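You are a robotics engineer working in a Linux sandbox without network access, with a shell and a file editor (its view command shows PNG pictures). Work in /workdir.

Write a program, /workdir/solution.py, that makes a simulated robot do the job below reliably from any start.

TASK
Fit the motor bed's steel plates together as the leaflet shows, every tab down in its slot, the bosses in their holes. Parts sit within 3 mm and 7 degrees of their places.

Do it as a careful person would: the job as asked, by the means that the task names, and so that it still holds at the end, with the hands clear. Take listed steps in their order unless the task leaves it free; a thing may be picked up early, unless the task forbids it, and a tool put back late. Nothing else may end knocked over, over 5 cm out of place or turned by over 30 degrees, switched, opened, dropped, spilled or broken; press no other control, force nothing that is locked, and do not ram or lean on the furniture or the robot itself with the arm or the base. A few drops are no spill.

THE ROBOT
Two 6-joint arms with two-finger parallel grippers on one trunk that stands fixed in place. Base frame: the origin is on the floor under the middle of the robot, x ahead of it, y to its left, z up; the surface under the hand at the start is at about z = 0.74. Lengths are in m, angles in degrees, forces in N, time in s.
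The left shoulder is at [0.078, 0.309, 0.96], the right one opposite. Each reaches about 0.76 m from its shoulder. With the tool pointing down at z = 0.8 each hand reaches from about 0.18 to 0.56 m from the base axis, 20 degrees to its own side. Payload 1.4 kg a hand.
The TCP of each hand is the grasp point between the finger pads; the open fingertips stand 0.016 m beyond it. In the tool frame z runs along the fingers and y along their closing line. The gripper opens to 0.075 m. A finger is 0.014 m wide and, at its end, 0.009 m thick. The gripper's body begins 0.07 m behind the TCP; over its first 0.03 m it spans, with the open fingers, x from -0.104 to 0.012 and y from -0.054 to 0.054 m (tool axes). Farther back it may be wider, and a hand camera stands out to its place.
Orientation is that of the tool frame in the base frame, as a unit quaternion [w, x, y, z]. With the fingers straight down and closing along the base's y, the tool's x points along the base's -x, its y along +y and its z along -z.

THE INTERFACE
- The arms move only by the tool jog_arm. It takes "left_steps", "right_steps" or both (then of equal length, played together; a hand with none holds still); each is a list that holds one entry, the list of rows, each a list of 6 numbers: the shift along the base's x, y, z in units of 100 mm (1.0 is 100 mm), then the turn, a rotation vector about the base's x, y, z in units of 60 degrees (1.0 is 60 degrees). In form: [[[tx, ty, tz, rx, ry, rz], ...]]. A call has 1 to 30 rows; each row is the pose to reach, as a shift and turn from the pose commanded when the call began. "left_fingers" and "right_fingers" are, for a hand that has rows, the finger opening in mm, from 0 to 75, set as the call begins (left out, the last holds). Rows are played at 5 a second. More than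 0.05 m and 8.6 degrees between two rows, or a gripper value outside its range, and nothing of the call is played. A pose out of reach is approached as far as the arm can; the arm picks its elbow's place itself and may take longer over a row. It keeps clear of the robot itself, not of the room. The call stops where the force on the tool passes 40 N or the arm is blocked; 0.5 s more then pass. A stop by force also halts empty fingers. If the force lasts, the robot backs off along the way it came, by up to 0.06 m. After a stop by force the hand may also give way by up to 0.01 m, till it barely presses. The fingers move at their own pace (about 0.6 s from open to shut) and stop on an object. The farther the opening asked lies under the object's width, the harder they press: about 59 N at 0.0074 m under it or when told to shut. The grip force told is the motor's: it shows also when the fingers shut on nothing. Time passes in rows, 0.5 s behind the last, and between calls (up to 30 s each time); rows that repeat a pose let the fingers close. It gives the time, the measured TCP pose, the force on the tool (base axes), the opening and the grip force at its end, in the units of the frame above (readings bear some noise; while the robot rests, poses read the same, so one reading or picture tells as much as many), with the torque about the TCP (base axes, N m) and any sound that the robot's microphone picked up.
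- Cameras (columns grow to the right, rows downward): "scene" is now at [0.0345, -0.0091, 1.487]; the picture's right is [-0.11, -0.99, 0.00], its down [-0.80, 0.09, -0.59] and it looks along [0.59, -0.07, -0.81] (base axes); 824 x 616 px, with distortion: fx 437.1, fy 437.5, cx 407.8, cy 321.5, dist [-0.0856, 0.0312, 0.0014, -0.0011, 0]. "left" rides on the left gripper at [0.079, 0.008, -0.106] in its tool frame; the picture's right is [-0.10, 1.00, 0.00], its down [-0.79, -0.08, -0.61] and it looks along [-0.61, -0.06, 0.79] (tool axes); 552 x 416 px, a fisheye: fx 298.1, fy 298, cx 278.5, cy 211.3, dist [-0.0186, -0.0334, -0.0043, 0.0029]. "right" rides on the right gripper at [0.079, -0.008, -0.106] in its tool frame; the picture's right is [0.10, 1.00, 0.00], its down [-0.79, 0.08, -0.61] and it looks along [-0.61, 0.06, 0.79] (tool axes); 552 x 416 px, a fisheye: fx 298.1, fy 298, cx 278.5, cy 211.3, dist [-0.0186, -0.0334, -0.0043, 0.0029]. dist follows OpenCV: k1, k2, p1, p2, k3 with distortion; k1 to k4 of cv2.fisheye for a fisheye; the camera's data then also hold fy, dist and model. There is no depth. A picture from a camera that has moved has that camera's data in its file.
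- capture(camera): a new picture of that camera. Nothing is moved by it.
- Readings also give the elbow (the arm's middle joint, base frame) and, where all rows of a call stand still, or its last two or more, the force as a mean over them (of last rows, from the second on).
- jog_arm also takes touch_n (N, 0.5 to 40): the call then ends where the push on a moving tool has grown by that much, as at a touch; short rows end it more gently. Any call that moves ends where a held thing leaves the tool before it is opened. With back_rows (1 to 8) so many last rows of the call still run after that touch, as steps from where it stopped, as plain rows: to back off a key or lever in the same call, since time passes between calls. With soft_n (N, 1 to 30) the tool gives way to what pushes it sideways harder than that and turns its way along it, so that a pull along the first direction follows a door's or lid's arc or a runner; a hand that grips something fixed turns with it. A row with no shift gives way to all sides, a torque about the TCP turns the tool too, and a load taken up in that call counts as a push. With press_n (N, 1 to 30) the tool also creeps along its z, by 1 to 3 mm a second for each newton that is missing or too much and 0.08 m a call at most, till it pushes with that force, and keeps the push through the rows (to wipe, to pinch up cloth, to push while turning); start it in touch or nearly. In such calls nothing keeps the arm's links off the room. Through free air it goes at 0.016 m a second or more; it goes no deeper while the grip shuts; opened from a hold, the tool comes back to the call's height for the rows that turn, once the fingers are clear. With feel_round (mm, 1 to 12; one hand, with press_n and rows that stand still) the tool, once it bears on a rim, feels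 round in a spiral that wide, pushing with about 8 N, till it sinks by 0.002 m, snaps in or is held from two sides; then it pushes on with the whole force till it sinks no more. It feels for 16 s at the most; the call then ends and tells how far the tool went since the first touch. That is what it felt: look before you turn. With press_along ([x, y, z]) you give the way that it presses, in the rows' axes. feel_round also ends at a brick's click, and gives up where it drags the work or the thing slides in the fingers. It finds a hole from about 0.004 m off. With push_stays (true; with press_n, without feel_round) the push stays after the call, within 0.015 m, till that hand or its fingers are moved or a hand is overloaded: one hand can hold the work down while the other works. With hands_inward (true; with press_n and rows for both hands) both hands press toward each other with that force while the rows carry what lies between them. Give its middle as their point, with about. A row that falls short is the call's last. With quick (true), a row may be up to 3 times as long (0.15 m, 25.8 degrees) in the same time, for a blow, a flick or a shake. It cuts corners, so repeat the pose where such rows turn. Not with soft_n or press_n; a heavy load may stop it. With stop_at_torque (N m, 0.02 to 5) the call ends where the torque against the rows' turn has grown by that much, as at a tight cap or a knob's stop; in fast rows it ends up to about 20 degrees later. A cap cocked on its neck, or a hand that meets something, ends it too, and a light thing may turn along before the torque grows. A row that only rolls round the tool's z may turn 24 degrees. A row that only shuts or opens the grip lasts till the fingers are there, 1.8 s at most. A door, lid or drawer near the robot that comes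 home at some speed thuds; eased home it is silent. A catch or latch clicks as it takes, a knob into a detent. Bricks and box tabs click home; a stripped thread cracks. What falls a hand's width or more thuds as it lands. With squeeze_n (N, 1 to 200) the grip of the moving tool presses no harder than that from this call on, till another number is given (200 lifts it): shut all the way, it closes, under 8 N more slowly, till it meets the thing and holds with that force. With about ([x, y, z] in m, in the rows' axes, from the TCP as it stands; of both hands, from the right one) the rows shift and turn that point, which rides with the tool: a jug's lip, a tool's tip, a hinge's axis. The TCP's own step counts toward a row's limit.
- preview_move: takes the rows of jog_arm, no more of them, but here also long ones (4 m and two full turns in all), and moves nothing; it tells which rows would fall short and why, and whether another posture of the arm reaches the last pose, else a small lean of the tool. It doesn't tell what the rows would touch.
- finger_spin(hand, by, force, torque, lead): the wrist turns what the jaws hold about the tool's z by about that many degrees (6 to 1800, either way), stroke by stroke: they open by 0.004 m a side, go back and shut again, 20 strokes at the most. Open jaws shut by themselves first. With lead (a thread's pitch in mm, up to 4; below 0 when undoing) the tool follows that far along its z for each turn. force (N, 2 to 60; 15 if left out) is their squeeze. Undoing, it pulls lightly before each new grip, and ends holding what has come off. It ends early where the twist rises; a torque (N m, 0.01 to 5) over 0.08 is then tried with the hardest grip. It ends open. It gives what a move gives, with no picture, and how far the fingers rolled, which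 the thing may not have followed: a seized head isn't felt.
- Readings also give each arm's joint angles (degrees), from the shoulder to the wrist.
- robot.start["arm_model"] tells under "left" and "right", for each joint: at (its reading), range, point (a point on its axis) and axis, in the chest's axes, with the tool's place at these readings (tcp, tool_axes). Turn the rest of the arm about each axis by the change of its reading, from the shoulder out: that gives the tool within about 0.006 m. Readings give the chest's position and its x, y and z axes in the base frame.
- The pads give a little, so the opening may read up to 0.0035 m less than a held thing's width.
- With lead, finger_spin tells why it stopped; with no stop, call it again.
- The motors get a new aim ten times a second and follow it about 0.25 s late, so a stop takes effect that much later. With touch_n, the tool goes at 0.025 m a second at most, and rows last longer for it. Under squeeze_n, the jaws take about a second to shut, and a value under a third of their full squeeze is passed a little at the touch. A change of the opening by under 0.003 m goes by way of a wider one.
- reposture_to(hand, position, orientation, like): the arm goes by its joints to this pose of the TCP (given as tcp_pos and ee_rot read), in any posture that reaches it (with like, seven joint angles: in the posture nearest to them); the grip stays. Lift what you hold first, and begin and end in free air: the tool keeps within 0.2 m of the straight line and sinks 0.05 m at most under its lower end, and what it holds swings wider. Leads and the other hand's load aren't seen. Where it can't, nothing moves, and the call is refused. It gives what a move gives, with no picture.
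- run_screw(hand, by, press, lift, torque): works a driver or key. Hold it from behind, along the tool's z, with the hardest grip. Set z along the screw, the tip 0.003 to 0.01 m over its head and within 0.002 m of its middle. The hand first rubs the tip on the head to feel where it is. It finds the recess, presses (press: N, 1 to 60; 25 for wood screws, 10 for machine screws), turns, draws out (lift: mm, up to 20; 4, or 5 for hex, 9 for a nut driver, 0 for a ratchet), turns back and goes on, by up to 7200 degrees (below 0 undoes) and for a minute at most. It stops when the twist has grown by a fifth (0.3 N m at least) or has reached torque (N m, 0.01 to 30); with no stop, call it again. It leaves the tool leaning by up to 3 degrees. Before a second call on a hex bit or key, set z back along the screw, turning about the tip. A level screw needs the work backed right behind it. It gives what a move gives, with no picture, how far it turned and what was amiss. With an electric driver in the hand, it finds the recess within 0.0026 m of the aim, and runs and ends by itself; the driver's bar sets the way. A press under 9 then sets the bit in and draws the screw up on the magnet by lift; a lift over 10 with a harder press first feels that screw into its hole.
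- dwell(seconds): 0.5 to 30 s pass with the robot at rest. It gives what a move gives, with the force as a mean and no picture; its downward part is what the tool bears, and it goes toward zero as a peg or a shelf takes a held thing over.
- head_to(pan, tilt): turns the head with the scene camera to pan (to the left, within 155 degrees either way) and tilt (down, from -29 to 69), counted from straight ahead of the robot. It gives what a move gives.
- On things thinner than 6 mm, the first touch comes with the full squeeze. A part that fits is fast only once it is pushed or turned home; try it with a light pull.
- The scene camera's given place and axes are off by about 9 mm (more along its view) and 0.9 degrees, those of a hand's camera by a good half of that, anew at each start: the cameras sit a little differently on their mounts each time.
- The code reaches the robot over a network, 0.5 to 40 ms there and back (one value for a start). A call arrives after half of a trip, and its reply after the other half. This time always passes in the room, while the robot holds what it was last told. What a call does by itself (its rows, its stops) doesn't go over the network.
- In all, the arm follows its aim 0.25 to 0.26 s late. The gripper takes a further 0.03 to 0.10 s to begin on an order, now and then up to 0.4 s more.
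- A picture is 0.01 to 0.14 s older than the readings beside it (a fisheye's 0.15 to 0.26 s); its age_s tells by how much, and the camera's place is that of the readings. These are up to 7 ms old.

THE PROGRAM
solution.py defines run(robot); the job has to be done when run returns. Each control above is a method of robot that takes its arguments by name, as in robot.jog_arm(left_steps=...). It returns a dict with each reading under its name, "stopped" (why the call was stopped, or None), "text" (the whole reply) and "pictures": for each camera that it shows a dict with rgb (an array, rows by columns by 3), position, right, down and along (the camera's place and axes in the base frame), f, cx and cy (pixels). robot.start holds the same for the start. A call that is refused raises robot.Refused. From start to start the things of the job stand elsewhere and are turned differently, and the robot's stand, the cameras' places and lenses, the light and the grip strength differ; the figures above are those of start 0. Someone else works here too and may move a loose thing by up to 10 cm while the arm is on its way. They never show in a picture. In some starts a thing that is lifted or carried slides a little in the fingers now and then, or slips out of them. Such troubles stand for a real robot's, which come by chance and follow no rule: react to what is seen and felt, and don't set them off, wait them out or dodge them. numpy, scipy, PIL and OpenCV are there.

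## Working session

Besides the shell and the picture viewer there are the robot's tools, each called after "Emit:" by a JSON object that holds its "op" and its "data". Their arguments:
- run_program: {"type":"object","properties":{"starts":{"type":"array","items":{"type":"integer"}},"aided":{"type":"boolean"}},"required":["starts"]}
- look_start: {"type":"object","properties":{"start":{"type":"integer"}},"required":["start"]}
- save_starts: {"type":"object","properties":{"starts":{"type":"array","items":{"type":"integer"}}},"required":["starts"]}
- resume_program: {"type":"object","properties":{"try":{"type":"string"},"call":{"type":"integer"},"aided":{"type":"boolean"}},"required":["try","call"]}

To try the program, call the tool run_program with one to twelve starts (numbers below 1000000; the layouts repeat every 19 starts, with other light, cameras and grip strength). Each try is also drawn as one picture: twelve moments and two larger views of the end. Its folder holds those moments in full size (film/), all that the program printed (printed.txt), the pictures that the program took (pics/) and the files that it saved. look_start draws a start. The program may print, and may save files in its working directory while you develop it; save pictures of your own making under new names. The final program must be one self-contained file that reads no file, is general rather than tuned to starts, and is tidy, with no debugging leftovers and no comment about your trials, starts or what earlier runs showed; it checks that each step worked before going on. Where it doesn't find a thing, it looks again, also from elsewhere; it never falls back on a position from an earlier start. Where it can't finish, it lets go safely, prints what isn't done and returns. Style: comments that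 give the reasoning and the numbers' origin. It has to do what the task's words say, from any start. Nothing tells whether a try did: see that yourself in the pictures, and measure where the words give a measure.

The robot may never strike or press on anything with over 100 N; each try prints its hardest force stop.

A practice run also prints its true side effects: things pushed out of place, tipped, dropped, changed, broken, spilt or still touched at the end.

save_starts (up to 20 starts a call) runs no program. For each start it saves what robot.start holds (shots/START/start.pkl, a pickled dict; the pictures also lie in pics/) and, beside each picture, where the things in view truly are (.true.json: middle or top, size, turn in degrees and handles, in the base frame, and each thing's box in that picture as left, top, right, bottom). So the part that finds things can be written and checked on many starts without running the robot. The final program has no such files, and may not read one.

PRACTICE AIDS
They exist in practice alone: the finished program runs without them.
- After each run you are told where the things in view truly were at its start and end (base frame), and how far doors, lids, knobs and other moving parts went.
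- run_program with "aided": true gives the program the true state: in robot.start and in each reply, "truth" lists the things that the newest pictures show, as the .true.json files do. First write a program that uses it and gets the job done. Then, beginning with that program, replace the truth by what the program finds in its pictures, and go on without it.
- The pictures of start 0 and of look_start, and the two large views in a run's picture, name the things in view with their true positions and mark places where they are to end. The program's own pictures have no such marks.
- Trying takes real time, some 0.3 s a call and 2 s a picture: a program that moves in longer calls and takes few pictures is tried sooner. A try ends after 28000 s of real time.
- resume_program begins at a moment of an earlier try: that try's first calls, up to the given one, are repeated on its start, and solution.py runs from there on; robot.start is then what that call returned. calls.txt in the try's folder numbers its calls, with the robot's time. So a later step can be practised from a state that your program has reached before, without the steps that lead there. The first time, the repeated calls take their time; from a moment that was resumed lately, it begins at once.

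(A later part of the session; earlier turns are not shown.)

```bash
cd /workdir && cat src/gg_search.py
```

```text
# --------------------------------------------------------------------------------------
# Looking again, when a part has slipped or something has been moved.
# --------------------------------------------------------------------------------------

def level_frame(thing):
    return pose(thing.middle) @ turn(EZ, heading(thing.pose[:3, 0]))


def lying(thing):
    return thing.shape is BOSS and abs(thing.pose[2, 2]) < 0.7


def find_near(bench, views, thing, search, turns=(0,)):
    """Fit a part within `search` of where it is believed to be; the fit, and the part stays put if it is poor."""
    before, frame = thing.pose, level_frame(thing)
    spread = spreads((4, 4, 0.8), (1, 1, 8 * lying(thing)) if thing.shape is BOSS else (4, 0.7, 3))
    offsets = grid(max(1.2 * MM, search / 14), search, search, 0)
    if bench.holder(thing):       # in the other hand it rests on nothing
        spread, offsets = spreads(4, 2), offsets @ views[0].pose[:3, :3].T
    elif len(turns) > 1:
        spread = np.maximum(spread, spreads((search / MM, search / MM, 0), (0, 0, max(turns))))
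    result = refit(views, thing, bench.things, spread, frame, [about(thing.middle, turn(EZ, a)) for a in turns], offsets)
    trace('near', thing.shape.name, result.six * UNITS, result.support, result.count)  #DEV
    result.good = result.support > 0.42 and result.count >= 25
    if not result.good:
        thing.pose = before
    return result


def look_around(bench, spots):
    """Pictures of the spots from two sides with each free hand, and one from the head."""
    views = []
    bench.park(*bench.arms.values())
    try:
        bench.floor = TALLEST
        for arm in bench.arms.values():
            for spot in spots if arm.held is None else ():
                way = spot - SHOULDER[arm.hand][:2]
                for swing in (-35, 35) if np.linalg.norm(way) < 0.8 else ():
                    steep = np.interp(np.linalg.norm(way), (0.35, 0.65), (-5, -35))
                    views += bench.look_at(arm, np.r_[spot, TABLE], heading(way) + swing, steep)
            bench.park(arm)
    finally:
        bench.floor = TABLE
    return views + [bench.look("scene")]


def around_spot(bench, spot, reach):
    return np.clip([spot - reach, spot + reach], *bench.region)


def follow_base(bench, base, views, least=0.0):
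    """Follow the sole plate or a fixture, with the plates that stand in it; whether it has moved by over `least`."""
    group = [base] + (bench.fitted if base is bench.sole else
                      [thing for thing in bench.loose if base.shape in STANDS and base.nearest(thing.probes, 4 * MM) < 3 * MM])
    frame, others = pose([*base.pose[:2, 3], TABLE]), [thing for thing in bench.things if thing not in group]
    result = fit(clearest(views, base.middle, 4), group, frame, FLAT, others, gap=5)
    motion = result.motion
    if result.count >= 80 and result.support < 0.5:
        edge_map = EdgeMap(views, around_spot(bench, frame[:2, 3], 0.3), others)
        place, far = find_fixture(edge_map, placed(group, inverse(frame)), range(-45, 46, 3), others)
        if far.support > max(result.support + 0.1, 0.5):
            motion, result = place @ inverse(frame), far
    trace('review', base.shape.name, to_six(inverse(frame) @ motion @ frame) * UNITS, result.support, result.count)  #DEV
    if result.count < 80 or result.support < 0.42:
        return False
    if base in bench.missing:
        bench.missing.remove(base)
    if np.linalg.norm(apply(motion, base.probes) - base.probes, axis=1).max() <= least:
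        return False
    for thing in group:
        thing.pose = motion @ thing.pose
        thing.home = None if thing.home is None else motion @ thing.home
    return True


def review(bench, views):
    """Go over the parts that these views should show; whether one has moved so far that it is now missing."""
    def near(thing, count):
        return [view for view in clearest(views, thing.middle, count) if np.linalg.norm(thing.middle - view.eye) < 0.42]
    before = len(bench.missing)
    for thing in [thing for thing in bench.loose if not bench.holder(thing)]:
        if sum(len(Edges(view, [thing], bench.things)) for view in near(thing, 3)) >= 90:
            if not find_near(bench, near(thing, 3), thing, 4 * MM).good:
                lose(bench, thing)
    check_fitted(bench, [view for view in near(bench.sole, 5) if view.anchored])
    return len(bench.missing) > before


def lose(bench, thing):
    trace('LOSE', thing.shape.name, thing.middle)  #DEV
    for things in (bench.loose, bench.fitted, bench.missing):
        if thing in things:
            things.remove(thing)
    bench.missing.append(thing)


def find_missing(bench, views, regions, enough=CONVINCING):
    """First where each missing part would most likely have fallen, then anywhere in the regions."""
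    def known(thing, place):
        thing.pose, thing.home = place, None
        bench.missing.remove(thing)
        bench.loose.append(thing)
        trace('FOUND', thing.shape.name, thing.middle, thing.pose[2, :3])  #DEV
        show('found', clearest(views, thing.middle, 2), [thing], bench.things)  #DEV
    for thing in [thing for thing in bench.missing if thing.shape in PARTS]:
        if thing.home is not None and seated(bench, [view for view in views if view.anchored], thing):    # it was only hidden
            bench.missing.remove(thing)
            bench.fitted.append(thing)
            continue
        fresh = views if thing.shape is BOSS else [unexplained(view, bench.things) for view in views]
        trials = [Thing(thing.shape, guess) for guess in [thing.pose] + thing.likely + free_grooves(bench, thing)]
        rated = [(settle(fresh, trial, bench.things), trial.pose) for trial in trials
                 if find_near(bench, clearest(views, trial.middle, 3), trial, 14 * MM).good]
        trace('guesses', [match for match, _ in rated])  #DEV
        match, place = max(rated, key=lambda entry: entry[0], default=(0, None))
        if match > enough:
            known(thing, place)
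    for region, shape in itertools.product(regions, PARTS):
        wanted = [thing for thing in bench.missing if thing.shape is shape]
        for thing, (match, found) in zip(wanted, find_parts(views, shape, bench.things, len(wanted), region) if wanted else ()):
            trace('candidate', shape.name, found.middle, found.pose[2, :3], match)  #DEV
            if match > enough:
                known(thing, found.pose)
            elif match > 0.4:     # worth a closer look
                thing.pose = found.pose


def search(bench):
    """Look for the missing parts: from where the hands are, then closely, then all over the bench.

    In the end a fair match will do, since the hand looks again from close by before it grips.
    """
    near = [arm for arm in bench.arms.values() if np.linalg.norm(arm.tool[:3, 3] - bench.missing[0].middle) < 0.2]
    find_missing(bench, [bench.look(arm.hand) for arm in near], [])
    everywhere = [bench.sole.pose[:2, 3] + [x, y] for y in both_ways(0.13, 0.42) for x in (-0.04, 0.2)]
    views = []
    for wide, enough in ((False, CONVINCING), (True, CONVINCING), (False, 0.46)):
        if bench.missing:
            spot = bench.missing[0].middle[:2]
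            views += look_around(bench, everywhere if wide else [spot])
            for base in [bench.sole] + [thing for thing in bench.fixtures if thing.shape is not LEAFLET]:
                follow_base(bench, base, views)
            regions = [bench.region if wide else around_spot(bench, spot, 0.26)]
            find_missing(bench, views, regions, enough)
            if review(bench, views):      # only now, since what has fallen may hide other parts
                find_missing(bench, views, regions, enough)
    if bench.missing:
        raise Trouble(f"a {bench.missing[0].shape.name} is nowhere to be seen")
```

```bash
cd /workdir && sed -n 170,459p src/c_vision.py
```

```text
    view = copy.copy(view)
    view.usable, view.contrasts = view.usable * (cv2.dilate(drawn, np.ones((5, 5))) == 0), {}
    return view


class Fit:
    """Result of fitting: the motion that the things have to make, how well they then match, how sure it is."""

    def __init__(self, motion, six, matched, covariance, sets):
        self.motion, self.six, self.covariance, self.sets = motion, six, covariance, sets
        self.each = matched
        self.count = len(matched)
        self.support = float(matched.mean()) if len(matched) else 0.0
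        self.evidence = float(matched.sum())


def fit(views, things, frame, spread, others=(), reach=(4, 2.5, 1.5, 1.0), start=None, gap=3.0):
    """Move the things as one body onto the edges in the views.

    The motion is a shift and turn in `frame`, expected to be within `spread`. Each round looks a shorter
    way (`reach`, px) for an edge, and takes all edges in reach by their clearness and nearness.
    """
    back, free = inverse(frame), spread > 0
    six = np.zeros(6) if start is None else np.array(start, float)
    covariance, sets, matched = np.diag(spread ** 2), [], np.zeros(0)
    for number, width in enumerate(reach):
        if number in (0, 2):      # what is hidden changes as the things move
            base = frame @ from_six(six) @ back
            placed = [Thing(t.shape, base @ t.pose) for t in things]
            rest = [t for t in others if t not in things]
            sets = [s for s in (Edges(view, placed, rest, gap) for view in views) if len(s)]
            base = inverse(base)
        if not sets:
            break
        found = []
        for edges in sets:
            here = frame @ from_six(six)
            points, pixels, normals = edges.draw(here @ back @ base)
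            arms = points - here[:3, 3]
            pull = np.stack([np.sum((edges.view.project(points + 1e-5 * axis) - pixels) * normals, 1) / 1e-5
                             for axis in np.eye(3)], 1)
            found.append((np.c_[pull @ frame[:3, :3], cross(arms, pull) @ frame[:3, :3]],
                          *edges.look(pixels, normals, np.ceil(2 * width))))
        slopes, where, clear = (np.vstack(column) for column in zip(*found))
        step = np.zeros(6)
        for _ in range(4):
            miss = where - (slopes @ step)[:, None]
            weights = clear * np.exp(-0.5 * (miss / (0.6 * width)) ** 2)
            total = weights.sum(1)
            aim = (weights * where).sum(1) / (total + 1e-9)
            # Neighbouring points err alike, so each counts as if it were good to 1.2 px at best.
            trust = total / (total + 0.15) * np.minimum(clear.max(1) + 0.2, 1) / max(1.2, 0.8 * width) ** 2
            matrix = (slopes.T * trust @ slopes)[np.ix_(free, free)] + np.diag(spread[free] ** -2.0)
            step[free] = np.linalg.solve(matrix, (slopes.T @ (trust * aim))[free] - six[free] / spread[free] ** 2)
        covariance[np.ix_(free, free)] = np.linalg.inv(matrix)
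        matched = (clear * np.exp(-0.5 * ((where - (slopes @ step)[:, None]) / 0.8) ** 2)).max(1)
        six = np.r_[six[:3] + step[:3], rotation_vector(rotation(step[3:]) @ rotation(six[3:]))]
    return Fit(frame @ from_six(six) @ back, six, matched, covariance, sets)


def grid(step, *half_widths):
    """All offsets on a grid, with one column for each half width."""
    axes = [np.arange(-round(h / step), round(h / step) + 1) * step for h in half_widths]
    return np.stack(np.meshgrid(*axes, indexing="ij"), -1).reshape(-1, len(axes))


def scan(sets, motions, offsets, slack, keep=3, apart=8 * MM, most=160):
    """Try every motion with every offset on sets of Edges; the best few, with scores, no two nearer than `apart`."""
    sets = [edges for edges in sets if len(edges)]
    hits = []
    for motion in motions if sets else ():
        score = np.zeros(len(offsets), np.float32)
        for edges in sets:
            view, stride = edges.view, 1 + len(edges) // most
            points, _, normals = (column[::stride] for column in edges.draw(motion))
            direction = np.rint(np.arctan2(normals[:, 1], normals[:, 0]) / (np.pi / 8)).astype(int) % 8
            local = ((points - view.eye) @ view.pose[:3, :3]).astype(np.float32)
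            local = local + (offsets @ view.pose[:3, :3]).astype(np.float32)[:, None]
            at = np.clip(np.rint(view.project_local(local)).astype(int), 0, view.size - 1)
            score += view.contrast(slack)[direction, at[..., 1], at[..., 0]].sum(1) * stride
        for _ in range(keep):
            best = score.argmax()
            hits.append((float(score[best]), pose(offsets[best]) @ motion))
            score[np.linalg.norm(offsets - offsets[best], axis=1) < apart] = -np.inf
    kept = []
    for score, motion in sorted(hits, key=lambda hit: -hit[0]):
        probe = sets[0].points[::1 + len(sets[0]) // 12]
        if all(np.linalg.norm(apply(motion, probe) - apply(other, probe), axis=1).max() > apart for _, other in kept):
            kept.append((score, motion))
            if len(kept) == keep:
                break
    return kept


def best_fit(views, things, frame, spread, others, hits, **options):
    """The best of the fits that start from each of a scan's hits."""
    fits = [fit(views, things, frame, spread, others, start=to_six(inverse(frame) @ motion @ frame), **options)
            for _, motion in hits or [(0, np.eye(4))]]
    return max(fits, key=lambda result: result.evidence)


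class EdgeMap:
    """The edges of several views, drawn onto level planes over a region of the bench (its two corners).

    A level edge falls on the same cells from every view only in the plane at its true height, so it adds up there.
    """
    CELL, STEP = 1.5 * MM, 4 * MM
    FULL = 120                    # a perfectly clear edge; whole numbers add up fastest

    def __init__(self, views, region, explained=()):
        """The edges of the `explained` things are left out."""
        self.corner = np.array(region[0], float)
        self.size = 8 * np.ceil((region[1] - self.corner) / self.CELL / 8).astype(int)
        self.views, self.levels = views, {}
        self.masks = [(unexplained(view, explained) if explained else view).usable for view in views]

    def _draw(self, number):
        """For each cell, the edge's clearness times the cosine and sine of twice its direction, and the clearness."""
        cells = np.indices(self.size // 8).transpose(1, 2, 0) * 8 + 3.5
        points = np.dstack([self.corner + cells * self.CELL, np.full(cells.shape[:2], TABLE + number * self.STEP)])
        total = np.zeros((4, *self.size), np.float32)
        for view, mask in zip(self.views, self.masks):
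            sight = points - view.eye
            pixels = view.project(points)
            pixels[unit(sight) @ view.pose[:3, 2] < 0.3] = -1000
            rows, columns = np.nonzero(view.shows(pixels))
            if len(rows):
                box = np.s_[rows.min():rows.max() + 1, columns.min():columns.max() + 1]
                # Pixels to a cell, along the foreshortened way: coarse views count less.
                detail = np.minimum(view.focal[0] * self.CELL * np.abs(sight[..., 2]) / np.sum(sight ** 2, 2), 1)
                pixels, weight = (cv2.resize(a[box].astype(np.float32), None, fx=8, fy=8) for a in (pixels, detail))
                mask_here = cv2.remap(mask, pixels, None, cv2.INTER_NEAREST)
                weight *= cv2.erode(cv2.copyMakeBorder(mask_here[4:-4, 4:-4], 4, 4, 4, 4, cv2.BORDER_CONSTANT), np.ones((3, 3)))
                yy, xy, xx = gradients(cv2.remap(view.image, pixels, None, cv2.INTER_LINEAR))
                scale = weight / (xx + yy + 36)
                for plane, part in zip(total, ((yy - xx) * scale, -2 * xy * scale, (xx + yy) * scale, weight)):
                    plane[8 * box[0].start:8 * box[0].stop, 8 * box[1].start:8 * box[1].stop] += part
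        return [cv2.GaussianBlur(part / (total[3] + 0.3), (0, 0), 0.8) for part in total[:3]]

    def _level(self, number):
        """How well each cell agrees with an edge at 0, 22.5, 45 and 67.5 degrees; across these, the sign turns."""
        if number not in self.levels:
            cosine, sine, _ = self._draw(number)
            self.levels[number] = [np.rint(self.FULL * (cosine * np.cos(a) + sine * np.sin(a))).astype(np.int16)
                                   for a in np.arange(4) * np.pi / 4]
        return self.levels[number]

    def match(self, points, tangents):
        """The summed clearness of edges at these points, for each shift of them by whole cells."""
        score = np.zeros(self.size, np.int16)
        ways = np.rint(np.arctan2(tangents[:, 1], tangents[:, 0]) / (np.pi / 8)).astype(int) % 8
        cells = np.rint((points - TABLE * EZ) / [self.CELL, self.CELL, self.STEP]).astype(int)
        rows, columns = self.size.tolist()
        for (x, y, number), way in zip(cells.tolist(), ways.tolist()):
            if abs(x) < rows and abs(y) < columns:
                part = score[max(-x, 0):rows - max(x, 0), max(-y, 0):columns - max(y, 0)]
                plane = self._level(number)[way % 4][max(x, 0):rows + min(x, 0), max(y, 0):columns + min(y, 0)]
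                (np.add if way < 4 else np.subtract)(part, plane, out=part)
        return score

    def find(self, points, tangents, poses, apart=(12 * MM,) * 4):
        """Where these edges, in one of the poses about the origin, match best: (score, pose) pairs."""
        best, which = np.zeros(self.size, np.int16), np.zeros(self.size, np.int16)
        for number, start in enumerate(poses):
            score = self.match(apply(start, points), tangents @ start[:3, :3].T)
            which[score > best] = number
            np.maximum(best, score, out=best)
        return [(score / self.FULL / len(points), shift(*spot) @ poses[which[cell]])
                for score, spot, cell in self._peaks(best, apart)]

    def spots(self, keep):
        """Where edges of many directions crowd together, as on any small thing however it lies."""
        levels = [[cv2.GaussianBlur(plane, (0, 0), 5) for plane in self._draw(number)] for number in (3, 5)]
        score = np.max([total - np.hypot(cosine, sine) for cosine, sine, total in levels], 0)
        return [spot for _, spot, _ in self._peaks(score, [22 * MM] * keep)]

    def _peaks(self, score, apart):
        """The best cells; each keeps the later ones off by its entry in `apart`."""
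        for radius in apart:
            cell = np.unravel_index(score.argmax(), score.shape)
            yield float(score[cell]), self.corner + np.array(cell) * self.CELL, cell
            cv2.circle(score, (int(cell[1]), int(cell[0])), round(radius / self.CELL), -1, -1)


def top_edges(things, most):
    """Points and tangents on the edges that show from above and run more or less level."""
    rows = []
    for thing in things:
        shape, up = thing.shape, thing.pose[2, :3]
        first, second = shape.first @ up > 0.05, shape.second @ up > 0.05
        shown = np.where(shape.sharp, first | second, first != second) & (np.abs(shape.tangents @ up) < 0.75)
        shown &= ~shape.hides(shape.middle + up, shape.points + 0.3 * MM * (shape.first + shape.second + up))
        rows.append(np.c_[apply(thing.pose, shape.points), shape.tangents @ thing.pose[:3, :3].T,
                          shape.rank / shape.spacing][shown])
    rows = np.vstack(rows)
    rows = rows[np.argsort(rows[:, 6])[:most]]
    return rows[:, :3], rows[:, 3:6]


def all_turns(shape, step):
    """Axes, `step` degrees apart, for every way that a flat part can be turned. Turned over, it looks the same."""
    flat = np.eye(3) if shape is RAIL else rotation(EX * 90 * DEG)
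    turns = [rotation(np.array([np.cos(way), np.sin(way), 0]) * tilt * DEG) @ rotation(EZ * spin * DEG) @ flat
             for tilt in np.linspace(0, 90, round(90 / step) + 1)
             for way in np.linspace(0, 2 * np.pi, max(1, round(360 / step * np.sin(tilt * DEG))), endpoint=False)
             for spin in np.arange(0, 180 if shape is RAIL else 360, step)]
    return np.array([axes for axes in turns if abs(axes[2, 0]) * shape.box[1, 0] < 65 * MM])    # nothing props it higher


class EdgeVolume:
    """How well the views agree that an edge runs through each cell over a region of the bench, for 13 directions.

    It serves to find a part that has fallen and may lean any way, so it is best given views of the unexplained edges.
    """
    CELL, LAYERS = 3 * MM, 40
    WAYS = unit(np.array(list(itertools.product((1, 0, -1), repeat=3))[:13], np.float32))

    def __init__(self, views, region):
        self.corner = np.r_[region[0], TABLE]
        self.size = np.r_[2 * np.ceil((region[1] - region[0]) / self.CELL / 2).astype(int), self.LAYERS]
        floor = self.corner + self.CELL * np.dstack([*np.indices(self.size[:2]), np.zeros(self.size[:2])])
        edges = []
        for view in views:
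            xx, xy, yy = gradients(view.image)
            blur = max(0.7, view.focal[0] * 2 * MM / np.linalg.norm(view.on_level(view.centre, TABLE) - view.eye))
            edges.append(cv2.GaussianBlur(np.dstack([yy - xx, -2 * xy]) * (view.usable / (xx + yy + 36))[..., None], (0, 0), blur))
        self.fine = np.zeros((len(self.WAYS), self.LAYERS, *self.size[:2]), np.int8)
        scale = 110 / np.sqrt(max(len(views), 5))         # whole numbers add up fastest
        for layer in range(self.LAYERS):
            total = sum(self._agreement(view, found, floor + EZ * layer * self.CELL) for view, found in zip(views, edges))
            self.fine[:, layer] = np.clip(np.rint(total * scale), -127, 127).transpose(2, 0, 1)

    def _agreement(self, view, edges, points):
        """Clearness times the cosine of twice the angle between each way, as the view sees it, and the edge there."""
        sight = unit((points - view.eye) @ view.pose[:3, :3]).astype(np.float32)
        pixels = np.where(sight[..., 2:] > 0.3, view.project_local(sight), -9).astype(np.float32)
        cosine, sine = cv2.remap(edges, pixels, None, cv2.INTER_LINEAR).transpose(2, 0, 1)[..., None]
        ways = self.WAYS @ view.pose[:3, :3].astype(np.float32)
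        depth = (sight @ ways.T + ways[:, 2]) / np.maximum(1 + sight[..., 2:], 0.1)
        right, down = ways[:, 0] - sight[..., :1] * depth, ways[:, 1] - sight[..., 1:2] * depth
        return cosine * (right * right - down * down) + sine * 2 * right * down

    def _ways(self, tangents):
        return np.abs(tangents @ self.WAYS.T).argmax(-1)

    def _sweep(self, shape, points, tangents):
        """For each turn of the shape its best spot, in cells of twice the size, with its lowest point up to 66 mm high."""
        rows, columns = self.size[:2] // 2
        pooled = self.fine.reshape(len(self.WAYS), -1, 2, rows, 2, columns, 2).sum((2, 4, 6), dtype=np.int16) // 4
        # Laid out in one row, a shift of all the spots at once is a slice.
        layers = np.pad(pooled, ((0, 0), (1, 40), (0, 0), (0, 0))).reshape(len(self.WAYS), -1)
        strides, count, hits = np.array([columns, 1, rows * columns]), 12 * rows * columns, []
        for axes in all_turns(shape, np.clip(0.8 / shape.radius, 8, 15)):
            turned = points @ axes.T
            lift = EZ * (MM - turned[:, 2].min())
            score = np.zeros(count, np.int16)
            starts = (np.rint((turned + lift) / (2 * self.CELL)).astype(int) + [0, 0, 1]) @ strides
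            for way, start in zip(self._ways(tangents @ axes.T).tolist(), np.maximum(starts, 0).tolist()):
                score += layers[way, start:start + count]
            z, x, y = np.unravel_index(score.argmax(), (12, rows, columns))
            hits.append((score.max(), pose(self.corner + lift + self.CELL * (2 * np.array([x, y, z]) + [0.5, 0.5, 0]), axes)))
        return np.array([place for _, place in sorted(hits, key=lambda hit: -hit[0])])

    def _score(self, places, points, tangents):
        axes = places[..., :3, :3].swapaxes(-1, -2)
        cells = np.rint((points @ axes + places[..., None, :3, 3] - self.corner) / self.CELL).astype(int)
        inside = np.all((cells >= 0) & (cells < self.size), -1)
        x, y, z = np.moveaxis(cells * inside[..., None], -1, 0)
        return np.mean(self.fine[self._ways(tangents @ axes[:, :1]), z, x, y] * inside, -1)

    def find(self, shape, keep):
        """The poses in which the outline of a flat part matches best."""
        thickness = np.argmin(shape.box[1] - shape.box[0])
        outline = shape.sharp & (np.abs(shape.tangents[:, thickness]) < 0.5)
        # A long edge of anything would do for the long sides, so the short ones are given as many points.
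        long = np.abs(shape.tangents[:, 0]) > 0.8
        groups = [np.flatnonzero(outline & group) for group in (long, ~long)]
        chosen = np.transpose([group[np.argsort(shape.rank[group])[:64]] for group in groups]).ravel()
        points, tangents = shape.points[chosen] - shape.middle, shape.tangents[chosen]
        places = self._sweep(shape, points[:64], tangents[:64])[:300]
        for size in np.repeat([5, 3, 2, 1], 5) * MM:      # climb: each takes the best of twelve steps, or stays
            steps = np.vstack([np.zeros(6), np.eye(6), -np.eye(6)]) * np.repeat([size, 1.5 * size / shape.radius], 3)
            tried = places[:, None] @ np.array([from_six(step) for step in steps])
            scores = self._score(tried, points, tangents)
            places = tried[np.arange(len(places)), scores.argmax(1)]
        kept = []
        for place in places[np.argsort(-scores.max(1))] @ pose(-shape.middle):
            if len(kept) < keep and all(np.abs(shape.distance(apply(inverse(other) @ place, shape.probes))).max() > 6 * MM for other in kept):
                kept.append(place)
        return kept
```

```bash
cd /workdir && cat src/k_run.py && cat dev.py | head -150
```

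```text
# --------------------------------------------------------------------------------------
# The job. Each step is chosen from how things stand, so that after any trouble the work simply goes on.
# --------------------------------------------------------------------------------------

def place_for(bench, thing):
    return next(place for place in open_places(bench) if place.shape is thing.shape)


def on_the_work(bench, thing):
    points = apply(inverse(bench.sole.pose), thing.probes)
    return np.any(np.all(np.abs(points[:, :2]) < SOLE.box[1, :2], 1) & (points[:, 2] > -2 * MM))


def lift_over(bench, thing, picks):
    """Lay a part where it can be taken for its place; whether there was a way to.

    A plate is best stood in a groove, or else passed to the other hand.
    """
    if not picks:
        return False
    place, plan, passing = place_for(bench, thing), None, None
    if thing.shape in PLATES:
        plan = plan_laying(bench, picks, place, [free_grooves(bench, thing)])
        passing = None if plan else plan_passing(bench, picks, place)
    if not plan and not passing:
        plan = plan_laying(bench, picks, place, free_spots(bench, thing))
    if (plan or passing) and not bench.holder(thing):
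        take(bench, plan or passing[0])
    if plan:
        put_down(bench, plan.arm, plan.goal)
    elif passing:
        hand_over(bench, *passing)
    return bool(plan or passing)


def slide_over(bench, thing):
    way = plan_drag(bench, thing, place_for(bench, thing)) if thing.shape is RAIL else None
    stroke = None if way else plan_nudge(bench, thing)
    if way:
        drag(bench, thing, *way)
    elif stroke:
        nudge(bench, thing, stroke)
    return bool(way or stroke)


def move_over(bench, thing, first=True):
    """Bring a part to a better spot or lie, or first one that hinders that; whether there was a way to."""
    thing.moves += 1
    picks = any_picks(bench, thing, around(bench, thing))
    if picks and picks[0].cost + 4 * thing.balks < 12:
        return lift_over(bench, thing, picks) or slide_over(bench, thing)
    return (first and any(move_over(bench, part, False) for part in hindrances(bench, thing))
            or slide_over(bench, thing) or lift_over(bench, thing, picks))


def lay_down(bench, arm):
    if arm.held.balks > 4 or not lift_over(bench, arm.held, [as_held(arm)]):
        plan = plan_parting(bench, arm)
        if plan is None:
            raise Trouble(f"there is nowhere to lay the {arm.held.shape.name}")
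        put_down(bench, arm, plan.goal)


def carry_on(bench, arm):
    """With a part still in the hand: fit it if it is its turn and the grip allows, else lay it down."""
    place, thing, plan = open_places(bench)[0], arm.held, None
    thing.balks += 1
    if thing.shape is place.shape and thing.balks < 3 and not any(on_the_work(bench, part) for part in bench.loose if part is not thing):
        plan = plan_move([as_held(arm)], place.pose, around(bench, thing), ENTRY[place.shape] + 30 * MM)
    return set_in(bench, arm, plan.goal) if plan else lay_down(bench, arm)


def look_ahead(bench):
    """The ribs will stand in the way of some parts that can be reached now; whether one such was moved."""
    for thing in bench.loose:
        if thing.shape not in PLATES and thing.moves < 6:
            plan = plan_fitting(bench, thing, place_for(bench, thing))
            if (plan is None or plan.cost > 12 + 2 * thing.moves) and move_over(bench, thing):
                return True
            thing.moves = 6
    return False


def make_room(bench, parts):
    """For parts that cannot be got at: move a neighbour, or take the last part off the work again."""
    beside = [thing for thing in bench.loose if thing not in parts and thing.moves < 9
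              and any(thing.nearest(part.probes, 0.04) < (0.04 if part.shape in PLATES or thing.shape not in PLATES else 0.02) for part in parts)]
    if any(move_over(bench, thing) for thing in beside):
        return True
    if parts[0].balks > 1 and bench.fitted and on_the_work(bench, parts[0]):
        bench.fitted.sort(key=lambda thing: PARTS.index(thing.shape))
        thing = bench.fitted.pop()
        thing.home = None
        bench.loose.append(thing)
        return move_over(bench, thing)
    return False


def next_step(bench):
    for arm in bench.arms.values():
        if arm.held and not bench.missing:
            return carry_on(bench, arm)
    if bench.missing:
        return search(bench)
    place = open_places(bench)[0]
    wanted = [thing for thing in bench.loose if thing.shape is place.shape]
    if any(accept(bench, thing, place.pose) for thing in wanted):     # it slipped straight into its place
        return None
    in_the_way = sorted((thing for thing in bench.loose if on_the_work(bench, thing)), key=lambda thing: -thing.middle[2])
    if len(in_the_way) > 1 or (in_the_way and in_the_way[0] not in wanted):
        wanted = in_the_way
    elif not bench.fitted and look_ahead(bench):
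        return None
    else:
        wanted = in_the_way or wanted
        plan = cheapest(plan_fitting(bench, thing, place) for thing in wanted)
        if plan and plan.cost + 4 * plan.thing.balks > 20 and plan.thing.moves < 9 and move_over(bench, plan.thing):
            return None
        if plan:
            take(bench, plan)
            return set_in(bench, plan.arm, plan.goal)
    if not any(move_over(bench, thing) for thing in wanted) and not make_room(bench, wanted):
        wanted[0].balks += 1
        raise Lost(wanted[0], "cannot be taken as it lies")
    return None


def attempt(bench, step):
    """Do one step from clear air; whether it went without trouble."""
    try:
        for arm in bench.arms.values():
            back_off(bench, arm)
        step(bench)
    except Trouble as trouble:
        note(trouble)
        trace('TROUBLE', trouble)  #DEV
        if isinstance(trouble, Lost) and not bench.holder(trouble.thing):
            lose(bench, trouble.thing)
        return False
    return True


def inspect(bench):
    """With the last part in, look the whole work over from both sides."""
    check_fitted(bench, [view for view in look_around(bench, [bench.sole.pose[:2, 3]]) if view.anchored])


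def do_job(bench):
    steps, fewest = 0, len(open_places(bench))
    while open_places(bench) and steps < 90:          # steps since the work last got further; a trouble counts as four
        checkpoint(bench)  #DEV
        steps += 1 if attempt(bench, next_step) else 4
        if len(open_places(bench)) < fewest:
            steps, fewest = 0, len(open_places(bench))
        if not open_places(bench):
            steps += 15
            attempt(bench, inspect)


def clear_hands(bench):
    for arm in bench.arms.values():
        if arm.held:
            arm.held.balks += 3
            lay_down(bench, arm)
    bench.park(*bench.arms.values())


def run(robot):
    cv2.setNumThreads(1)
    bench = Bench(robot)
    surveyed = any(attempt(bench, survey) for _ in range(3))
    if surveyed:
        do_job(bench)
    any(attempt(bench, clear_hands) for _ in range(4))
    left = [place.shape.name for place in open_places(bench)] if surveyed else ["all parts"]
    note("Not fitted: " + ", ".join(left) if left else "All 14 parts are in their places.")
import glob,json,pickle,os,time,sys
for f in sorted(glob.glob(os.environ.get('SRC','/workdir/src')+'/*.py')): exec(compile(open(f).read(),f,'exec'))
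from mont import mont
exec(open("/workdir/rec.py").read())
np.set_printoptions(precision=2,suppress=True,linewidth=200)
def loadview(path):
    d=json.load(open(path+'.json')); d['rgb']=cv2.imread(path+'.png')[...,::-1].copy(); return View(d)
def overlay(view,things,others=(),scale=2,crop=None,color=(0,255,0),gap=2.0,im=None):
    if im is None: im=cv2.resize(view.rgb[...,::-1],None,fx=scale,fy=scale,interpolation=cv2.INTER_CUBIC)
    if things:
      e=Edges(view,things,others,gap)
      if len(e):
        _,px,n=e.draw(np.eye(4)); w,c=e.look(px,n,2); m=(c*np.exp(-0.5*(w/0.8)**2)).max(1)
        for p,g in zip(px,m):
            cv2.circle(im,tuple(int(round(v*8)) for v in ((p+0.5)*scale-0.5)),5,color if g>0.3 else (0,0,255),-1,cv2.LINE_AA,3)
    if crop is not None: im=im[crop[1]*scale:crop[3]*scale,crop[0]*scale:crop[2]*scale]
    return im
def measure_old(pairs,face,sym=(1,1,1),reach=3,minn=3):
    acc={}
    for v,t,others in pairs:
        e=Edges(v,[t],others,1.0); P,px,n=e.draw(np.eye(4)); w,c=e.look(px,n,reach)
        sc=c*np.exp(-0.5*(w/reach)**2); k=sc.argmax(1); r=w[np.arange(len(k)),k]; ok=sc.max(1)>0.4
        S=t.shape
        for i in np.flatnonzero(ok):
            j=e.index[i]
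            if abs(S.first[j]@face)<0.99: continue
            if S.first[j]@t.pose[:3,:3].T@(v.eye-P[i])<0: continue
            o=t.pose[:3,:3]@S.second[j]; g=(v.project(P[i]+1e-5*o)-px[i])@n[i]/1e-5
            if abs(g)<700: continue
            mid=S.points[S.edge==S.edge[j]].mean(0)*1000; nn=S.second[j].copy()
            for a in range(3):
                if sym[a] and mid[a]<-1e-6: mid[a]*=-1; nn[a]*=-1
            mid=mid-np.array(face)*(mid@face)
            acc.setdefault((tuple(np.round(mid,1)+0),tuple(np.round(nn,1)+0)),[]).append(r[i]/g*1000)
    for k in sorted(acc):
        if len(acc[k])>=minn: print('  ',[float(x) for x in k[0]],[float(x) for x in k[1]],'%.2f'%np.median(acc[k]),len(acc[k]))
def lock(path,things,others=(),sp=(8,4)):
    v=loadview(path); best=None
    for a in (0,1):
        f=fit([v],things,v.pose,spreads(*sp),others,reach=(16,12,8,5,3,2,1.2,1.0,1.0)[a*2:])
        if best is None or f.evidence>best.evidence: best=f
    f=best; v.pose=inverse(f.motion)@v.pose; print(path[-9:],f.six[:3]*1000,f.six[3:]/DEG,round(f.support,2),f.count); return v

def lock2(path,things,others=(),wide=0.036):
    v=loadview(path); e=Edges(v,things,others)
    mid=e.points.mean(0); ax=unit(mid-v.eye)
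    off=grid(0.002,wide,wide)@v.pose[:3,:2].T
    hits=scan(e,[about(mid,turn(EZ,a))@pose(ax*d) for a in(-6,-3,0,3,6) for d in(-0.01,0,0.01)],off,2.0)
    fs=[fit([v],things,v.pose,spreads(15,5),others,reach=(6,4,2.5,1.5,1,1),start=to_six(inverse(v.pose)@m@v.pose)) for sc,m in hits]
    f=max(fs,key=lambda f:f.evidence); v.pose=inverse(f.motion)@v.pose; print(path[-9:],f.six[:3]*1000,f.six[3:]/DEG,round(f.support,2),f.count); return v
def refit_old(V,t,sp,others=(),reach=(6,4,2.5,1.5,1,1)):
    f=fit(V,[t],t.pose,spreads(*sp),others,reach=reach); t.pose=f.motion@t.pose; print(t.shape.name,t.pose[:3,3]*1000,heading(t.pose[:3,0]),round(f.support,2),f.count); return f

class Replay:
    class Refused(Exception): pass
    class End(BaseException): pass
    def __init__(s,d,stop=None):
        s.d=d; s.log=pickle.load(open(d+'/log.pkl','rb')); s.n=0; s.stop=stop
        s.files=dict(zip([i for i,l in enumerate(s.log) if l[0]=='capture'],sorted((f for f in glob.glob(d+'/pics/*.png') if '/000_' not in f),key=lambda f:int(os.path.basename(f).split('_')[0])))); s.start=s._fill(0)
    def _fill(s,n):
        r=dict(s.log[n][2]); r['pictures']={k:dict(p,rgb=cv2.imread(s.files[n] if n else '%s/pics/000_%s.png'%(s.d,k))[...,::-1].copy()) for k,p in r.get('pictures',{}).items()}; return r
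    def __getattr__(s,name):
        def f(**kw):
            s.n+=1
            if s.n>=len(s.log) or s.n==s.stop: raise s.End()
            if s.log[s.n][0]!=name: print('replay diverged at',s.n,name,s.log[s.n][0]); raise s.End()
            if 'refused' in s.log[s.n][2]: raise s.Refused()
            return s._fill(s.n)
        return f
def truth(s):
    T=[]
    for f in glob.glob(f'/workdir/shots/{s%19}/pics/*.true.json'):
        for t in json.load(open(f))["things"]:
            if not any(t['name']==u['name'] and np.allclose(t['centre'],u['centre'],atol=0.003) for u in T): T.append(t)
    return T
def survey_data(s):
    sole,V=pickle.load(open('/workdir/v/survey%d.pkl'%s,'rb')); views=[]
    for p,ps,us,an in V:
        v=View(p); v.pose=ps; v.usable=us; v.anchored=an; v.picture=p; views.append(v)
    return Thing(SOLE,sole),views
def truth_in(s,sole):
    T=truth(s); c=[t for t in T if t['name']=='sole plate'][0]['centre']
    X=sole.pose@turn(EZ,0 if sole.pose[0,0]>0 else 180)@inverse(pose((c[0],c[1],0.748)))
    for t in T: t['p']=apply(X,np.array(t['centre']))
    return T
SH={s.name:s for s in (SOLE,LONG_RIB,MIDDLE_RIB,END_RIB,EYE,RAIL,BOSS,LONG_STAND,SHORT_STAND,REST,BLOCK,LEAFLET)}
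def known_data(s): return [Thing(SH[n],p) for n,p in pickle.load(open('/workdir/v/known%d.pkl'%s,'rb'))]
def crop_at(v,things,others,scale=3,half=(110,80),at=None):
    c=v.project(np.mean([t.middle for t in things],0) if at is None else at).round().astype(int)
    c=np.clip(c,half,v.size-np.array(half))
    return overlay(v,things,others,scale=scale,crop=(c[0]-half[0],c[1]-half[1],c[0]+half[0],c[1]+half[1]))
def fake_bench(s):
    class R: start=pickle.load(open('/workdir/shots/%d/start.pkl'%s,'rb'))
    K=[Thing(SH[n],p) for n,p in pickle.load(open('/workdir/v/all%d.pkl'%s,'rb'))]
    rr=Replay('/workdir/runs/01%d_start%d'%(s>9,s)); b=Bench(rr)
    for arm in b.arms.values(): b.park(arm)
    b.find_sole()
    for h in HANDS: b.calibrate(b.arms[h])
    b.sole=K[0]; b.loose=[t for t in K if t.shape in PLATES+(RAIL,BOSS)]; b.fixtures=[t for t in K[1:] if t not in b.loose]; b.floor=TABLE; b.wall=[t for t in K if t.shape is LEAFLET][0].pose[0,3]+0.04
    return b
_fb=fake_bench
def fake_bench(s):
    f='/workdir/v/cal%d.pkl'%s
    if not os.path.exists(f):
        b=_fb(s); pickle.dump([(a.calibration.values,a.calibration.mount,a.goal) for a in b.arms.values()],open(f,'wb')); return b
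    class R: start=pickle.load(open('/workdir/shots/%d/start.pkl'%s,'rb'))
    b=Bench(R); K=[Thing(SH[n],p) for n,p in pickle.load(open('/workdir/v/all%d.pkl'%s,'rb'))]
    for a,(v,m,g) in zip(b.arms.values(),pickle.load(open(f,'rb'))): a.calibration.values=v; a.calibration.mount=m; a.goal=g; a.calibration.unshift=inverse(about(SHOULDER[a.hand],from_six(v[:6])))
    b.sole=K[0]; b.loose=[t for t in K if t.shape in PLATES+(RAIL,BOSS)]; b.fixtures=[t for t in K[1:] if t not in b.loose]; b.floor=TABLE; b.wall=[t for t in K if t.shape is LEAFLET][0].pose[0,3]+0.04
    return b
def replay_from(run,n,stop=None,cp=None):
    """bench restored at checkpoint n of a run, with a robot that replays from there"""
    rr=Replay('/workdir/runs/'+run,stop); base=int(open('/workdir/runs/%s/base.txt'%run).read().split()[1]) if os.path.exists('/workdir/runs/%s/base.txt'%run) else 0
    at=[int(l.split()[0]) for l in open('/workdir/runs/%s/trace.txt'%run) if ' checkpoint %d '%n in l]
    rr.n=(at[-1] if at else n)-base; k=rr.n
    while rr.log[k][0]=='capture': k-=1
    rr.start=dict(rr.log[k][2])
    return restore(cp or '/workdir/runs/%s/cp%d.pkl'%(run,n),rr)
def save_case(path,bench,views,extra=None):
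    pickle.dump([_pack([bench,[v.blockers for v in views],extra],{}),[(dict(v.picture,rgb=cv2.imencode('.png',v.rgb)[1]),v.pose,cv2.imencode('.png',v.usable)[1],v.anchored) for v in views]],open(path,'wb'))
def load_case(path):
    p,V=pickle.load(open(path,'rb'))
    class R: start=pickle.load(open('/workdir/shots/0/start.pkl','rb'))
    b,bl,extra=_unpack(p,Link(R),{}); views=[]
    for o,fresh in [(t,Thing(t.shape,t.pose)) for t in b.things+b.missing]+[(a,Arm(b.link,a.hand)) for a in b.arms.values()]+[(b,Bench(R))]:
        for k,v in fresh.__dict__.items(): o.__dict__.setdefault(k,v)
    for (pic,ps,us,an),k in zip(V,bl):
        v=View(dict(pic,rgb=cv2.imdecode(pic['rgb'],1))); v.picture=dict(pic,rgb=v.rgb); v.pose=ps; v.usable=cv2.imdecode(us,0); v.anchored=an; v.blockers=k; views.append(v)
    return b,views,extra
```

```bash
cd /workdir && sed -n 1,170p src/c_vision.py && cat t81.py t82.py t83.py
```

```text
# --------------------------------------------------------------------------------------
# Seeing: a shape's edges are drawn into a picture and slid onto the edges found there.
# --------------------------------------------------------------------------------------

def gradients(image):
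    """The squares and the product of the slopes to the right and downward, as means over the colours."""
    gx, gy = (cv2.Sobel(image, cv2.CV_32F, *d, ksize=3, scale=1 / 8) for d in ((1, 0), (0, 1)))
    return [cv2.transform(a * b, np.full((1, 3), 1 / 3)) for a, b in ((gx, gx), (gx, gy), (gy, gy))]


class View:
    """A picture, its lens, and where the camera is believed to be."""

    def __init__(self, picture):
        self.rgb = np.asarray(picture["rgb"])
        self.focal = np.array([picture["f"], picture.get("fy", picture["f"])])
        self.centre = np.array([picture["cx"], picture["cy"]])
        self.dist = np.array(picture.get("dist", np.zeros(5)))
        self.fisheye = picture.get("model") == "fisheye"
        self.told = pose(picture["position"], orthonormal(np.c_[picture["right"], picture["down"], picture["along"]]))
        self.pose = self.told.copy()
        self.size = np.array(self.rgb.shape[1::-1])
        self.image = cv2.GaussianBlur(self.rgb.astype(np.float32), (0, 0), 0.6)
        self.image *= 130 / np.clip(np.median(self.image), 60, 200)   # so that contrasts compare between cameras
        self.usable = np.zeros(self.rgb.shape[:2], np.uint8)
        self.usable[3:-3, 3:-3] = 1
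        if self.fisheye:          # the lens's circle ends about 280 px from the middle
            rows, columns = np.indices(self.usable.shape)
            self.usable[np.hypot(columns - self.centre[0], rows - self.centre[1]) > 0.92 * self.focal[0]] = 0
        self.picture = picture
        self.anchored = False     # whether the sole plate in the picture has confirmed the pose
        self.blockers = []        # parts of the robot that stood in the way
        self.contrasts = {}

    @property
    def eye(self):
        return self.pose[:3, 3]

    def project(self, points):
        return self.project_local((points - self.eye) @ self.pose[:3, :3])

    def project_local(self, local):
        k = self.dist
        if self.fisheye:
            radius = np.maximum(np.hypot(local[..., 0], local[..., 1]), 1e-9)
            angle = np.arctan2(radius, local[..., 2])
            a2 = np.minimum(angle * angle, 1.5)
            flat = local[..., :2] * (angle * (1 + a2 * (k[0] + a2 * (k[1] + a2 * (k[2] + a2 * k[3])))) / radius)[..., None]
        else:
            depth = np.maximum(local[..., 2], 1e-3)
            x, y = local[..., 0] / depth, local[..., 1] / depth
            r2 = np.minimum(x * x + y * y, 3)
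            scale = 1 + r2 * (k[0] + r2 * (k[1] + r2 * k[4]))
            flat = np.stack([x * scale + 2 * k[2] * x * y + k[3] * (r2 + 2 * x * x),
                             y * scale + 2 * k[3] * x * y + k[2] * (r2 + 2 * y * y)], -1)
        return flat * self.focal + self.centre

    def rays(self, pixels):
        """Directions, in the room's axes, in which these pixels look."""
        pixels = np.asarray(pixels, float)
        flat = (pixels - self.centre) / self.focal
        for _ in range(12):
            radius = np.maximum(np.linalg.norm(flat, axis=-1, keepdims=True), 1e-9)
            local = (np.concatenate([flat / radius * np.sin(radius), np.cos(radius)], -1) if self.fisheye
                     else np.concatenate([flat, np.ones_like(radius)], -1))
            flat = flat + (pixels - self.project_local(local)) / self.focal
        return unit(local) @ self.pose[:3, :3].T

    def on_level(self, pixels, height):
        rays = self.rays(pixels)
        return self.eye + rays * ((height - self.eye[2]) / np.minimum(rays[..., 2:], -1e-3))

    def shows(self, pixels):
        at = np.clip(np.rint(pixels).astype(int), 0, self.size - 1)
        return self.usable[at[..., 1], at[..., 0]] > 0

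    def blank(self, outline, margin):
        """Leave out what lies behind this outline (points in the camera's frame), and `margin` px around it."""
        corners = [np.rint(self.project_local(outline)).astype(np.int32)]
        cv2.fillPoly(self.usable, corners, 0)
        cv2.polylines(self.usable, corners, True, 0, 2 * margin + 1)

    def contrast(self, slack):
        """For eight directions, how clearly an edge runs that way within `slack` px of each pixel (up to 120)."""
        if slack not in self.contrasts:
            xx, xy, yy = gradients(self.image)
            maps = []
            for a in np.arange(8) * np.pi / 8:
                c, s = np.float32(np.cos(a)), np.float32(np.sin(a))
                across = c * c * xx + 2 * c * s * xy + s * s * yy
                sharp = np.maximum(across - 2 * (xx + yy - across), 0)
                sharp /= sharp + np.float32(36)
                # In clutter everything matches a little, so take off what is usual in the neighbourhood.
                sharp = cv2.GaussianBlur(sharp, (0, 0), slack) - 0.7 * cv2.blur(sharp, (int(8 * slack) + 5,) * 2)
                maps.append(np.rint(120 * sharp * self.usable).astype(np.int8))
            self.contrasts[slack] = np.array(maps)
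        return self.contrasts[slack]


class Edges:
    """The edge points of some things that one view should show, about `gap` pixels apart."""

    def __init__(self, view, things, others=(), gap=3.0):
        self.view = view
        parts = []
        for number, thing in enumerate(things):
            shape, eye = thing.shape, apply(inverse(thing.pose), view.eye)
            sight = eye - shape.points
            reach = np.linalg.norm(sight, axis=1)
            sight /= reach[:, None]
            facing = np.c_[np.sum(sight * shape.first, 1), np.sum(sight * shape.second, 1)]
            first, second = (facing > 0).T
            end_on = np.sqrt(np.maximum(1 - np.sum(sight * shape.tangents, 1) ** 2, 0))
            # The far edge of a face seen at under 7 degrees would be taken for its near edge.
            keep = np.where(shape.sharp, facing.max(1) > 0.12, first != second) & (end_on > 0.25)
            keep &= shape.rank < shape.spacing * end_on * view.focal[0] / reach / gap
            index = np.flatnonzero(keep)
            index = index[view.shows(view.project(apply(thing.pose, shape.points[index])))]
            lifted = shape.points[index] + 0.2 * MM * (shape.first[index] + shape.second[index]) + 0.5 * MM * sight[index]
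            parts.append(np.c_[apply(thing.pose, shape.points[index]), shape.tangents[index] @ thing.pose[:3, :3].T,
                               apply(thing.pose, lifted), np.full(len(index), number), index,
                               (first != second)[index], shape.edge[index] + 10000 * number])
        rows = np.vstack(parts)
        for thing in {id(t): t for t in (*things, *others, *view.blockers)}.values():
            rays, middle = rows[:, 6:9] - view.eye, thing.middle - view.eye
            close = np.flatnonzero(np.linalg.norm(cross(unit(rays), middle), axis=1) < thing.shape.radius)
            if len(close):
                back = inverse(thing.pose)
                rows = np.delete(rows, close[thing.shape.hides(apply(back, view.eye), apply(back, rows[close, 6:9]))], 0)
        self.points, self.tangents = rows[:, :3], rows[:, 3:6]
        self.owner, self.index, self.edge = (rows[:, i].astype(int) for i in (9, 10, 12))
        self.outline = rows[:, 11] > 0

    def __len__(self):
        return len(self.points)

    def draw(self, motion):
        """Pixels and their normals after the things have made this motion."""
        points = apply(motion, self.points)
        pixels = self.view.project(points)
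        along = unit(self.view.project(points + 1e-4 * self.tangents @ motion[:3, :3].T) - pixels)
        return points, pixels, np.c_[-along[:, 1], along[:, 0]]

    def look(self, pixels, normals, reach):
        """The colour steps along each normal: where they are (px) and how clear (0 to 1)."""
        steps = np.arange(-reach - 1.5, reach + 1.6, 0.5)
        along = np.c_[normals[:, 1], -normals[:, 0]]
        profile = 0
        for side in (-1.3, 0, 1.3):
            grid = ((pixels + side * along)[:, None] + steps[:, None] * normals[:, None]).astype(np.float32)
            profile = profile + cv2.remap(self.view.image, grid, None, cv2.INTER_LINEAR, borderMode=cv2.BORDER_REPLICATE) / 3
        slope = np.sqrt(np.mean((profile[:, 2:] - profile[:, :-2]) ** 2, 2))
        before, here, after = slope[:, :-2], slope[:, 1:-1], slope[:, 2:]
        peak = (here > before) & (here >= after)
        where = steps[2:-2] + 0.25 * (before - after) / np.minimum(before - 2 * here + after, -1e-6) * peak
        return where, peak * here ** 2 / (here ** 2 + 3.5 ** 2) * (0.5 + 0.5 * here / (slope.max(1, keepdims=True) + 1e-6))


def unexplained(view, things):
    """The view without the pixels on which the edges of these things lie."""
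    drawn = np.zeros_like(view.usable)
    pixels = np.rint(view.project(Edges(view, things, gap=1.5).points)).astype(int)
    drawn[pixels[:, 1], pixels[:, 0]] = 1
    for thing in things:
        if thing.shape is LEAFLET:    # its drawings look like parts
            ahead = thing.probes[(thing.probes - view.eye) @ view.pose[:3, 2] > 0.05]
            if len(ahead):
                cv2.fillConvexPoly(drawn, cv2.convexHull(np.rint(view.project(ahead)).astype(np.int32)), 1)
    view = copy.copy(view)
# save the views of a search as a case:  run cp [nth find_missing with regions]
exec(open('/workdir/dev.py').read())
class Done(BaseException): pass
run,cp,nth=sys.argv[1],int(sys.argv[2]),int(sys.argv[3]); b=replay_from(run,cp); trace=lambda *a:None; _f=find_missing; n=[0]
def find_missing(bench,views,regions,enough=CONVINCING):
    if regions:
        n[0]+=1
        if n[0]==nth:
            save_case('v/cases/%s_%d.pkl'%(run.replace('start',''),cp),bench,views); print(run,cp,len(views),[int(v.anchored) for v in views],[(t.shape.name,t.middle.round(3)) for t in bench.missing]); raise Done
    _f(bench,views,regions,enough)
try: attempt(b,next_step)
except (Done,Replay.End): pass
exec(open('/workdir/dev.py').read())
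ims=[]
for c,p in (('028_8_427',(0.37,0.076,0.816)),('028_4_570',(0.483,0.028,0.821)),('028_31_510',(0.465,0.337,0.772))):
    b,views,_=load_case('v/cases/%s.pkl'%c); L=int(c.split('_')[1])%19
    o=np.array([0.025,0.015]); cc=np.round((b.sole.pose[:2,3]-o)/0.05)*0.05+o; E=b.sole.pose@turn(EZ,0 if b.sole.pose[0,0]>0 else 180)@inverse(pose((cc[0],cc[1],0.748))); p=apply(E,np.array(p)); print(c,p.round(3))
    ims.append(np.hstack([crop_at(v,[],[],3,(50,50),at=p) for v in (clearest(views,p,5)*5)[:5]]))
cv2.imwrite('v/m.jpg',np.vstack(ims))
exec(open('/workdir/dev.py').read())
cv2.setNumThreads(1)
def report(V,th,known):
    m=settle(V,th,known); face=th.pose[:3,1]; W=clearest([v for v in V if abs(unit(th.middle-v.eye)@face)>0.22],th.middle,5)
    r=fit(W,[th],th.pose,spreads(0.01,0.01),known,reach=(1,))
    return '%s %s m %.2f sup %.2f n %d views %d ov%d cl%.1f'%(th.middle.round(3),th.pose[2,:3].round(2),m,r.support,r.count,len(W),th.overlaps(known),Obstacles(known).clearance([th])*1000)
ims=[]
for c,p in (('028_8_427',(0.36,0.07,0.816)),('028_31_510',(0.495,0.33,0.772))):
    b,views,_=load_case('v/cases/%s.pkl'%c); t=b.missing[0]; known=b.things; V=[unexplained(v,known) for v in views]; p=np.array(p)
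    vol=EdgeVolume(V,around_spot(b,t.middle[:2],0.26)); print(c,'wide')
    for pl in vol.find(EYE,10): print('  ',report(V,Thing(EYE,pl),known))
    vol=EdgeVolume(V,around_spot(b,p[:2],0.06)); print(c,'narrow'); R=[Thing(EYE,pl) for pl in vol.find(EYE,5)]
    for th in R: print('  ',report(V,th,known))
    th=max(R,key=lambda th:settle(V,Thing(EYE,th.pose),known))
    ims.append(np.hstack([crop_at(v,[th],known,3,(50,50)) for v in (clearest(V,p,5)*5)[:5]]))
cv2.imwrite('v/m.jpg',np.vstack(ims))
```

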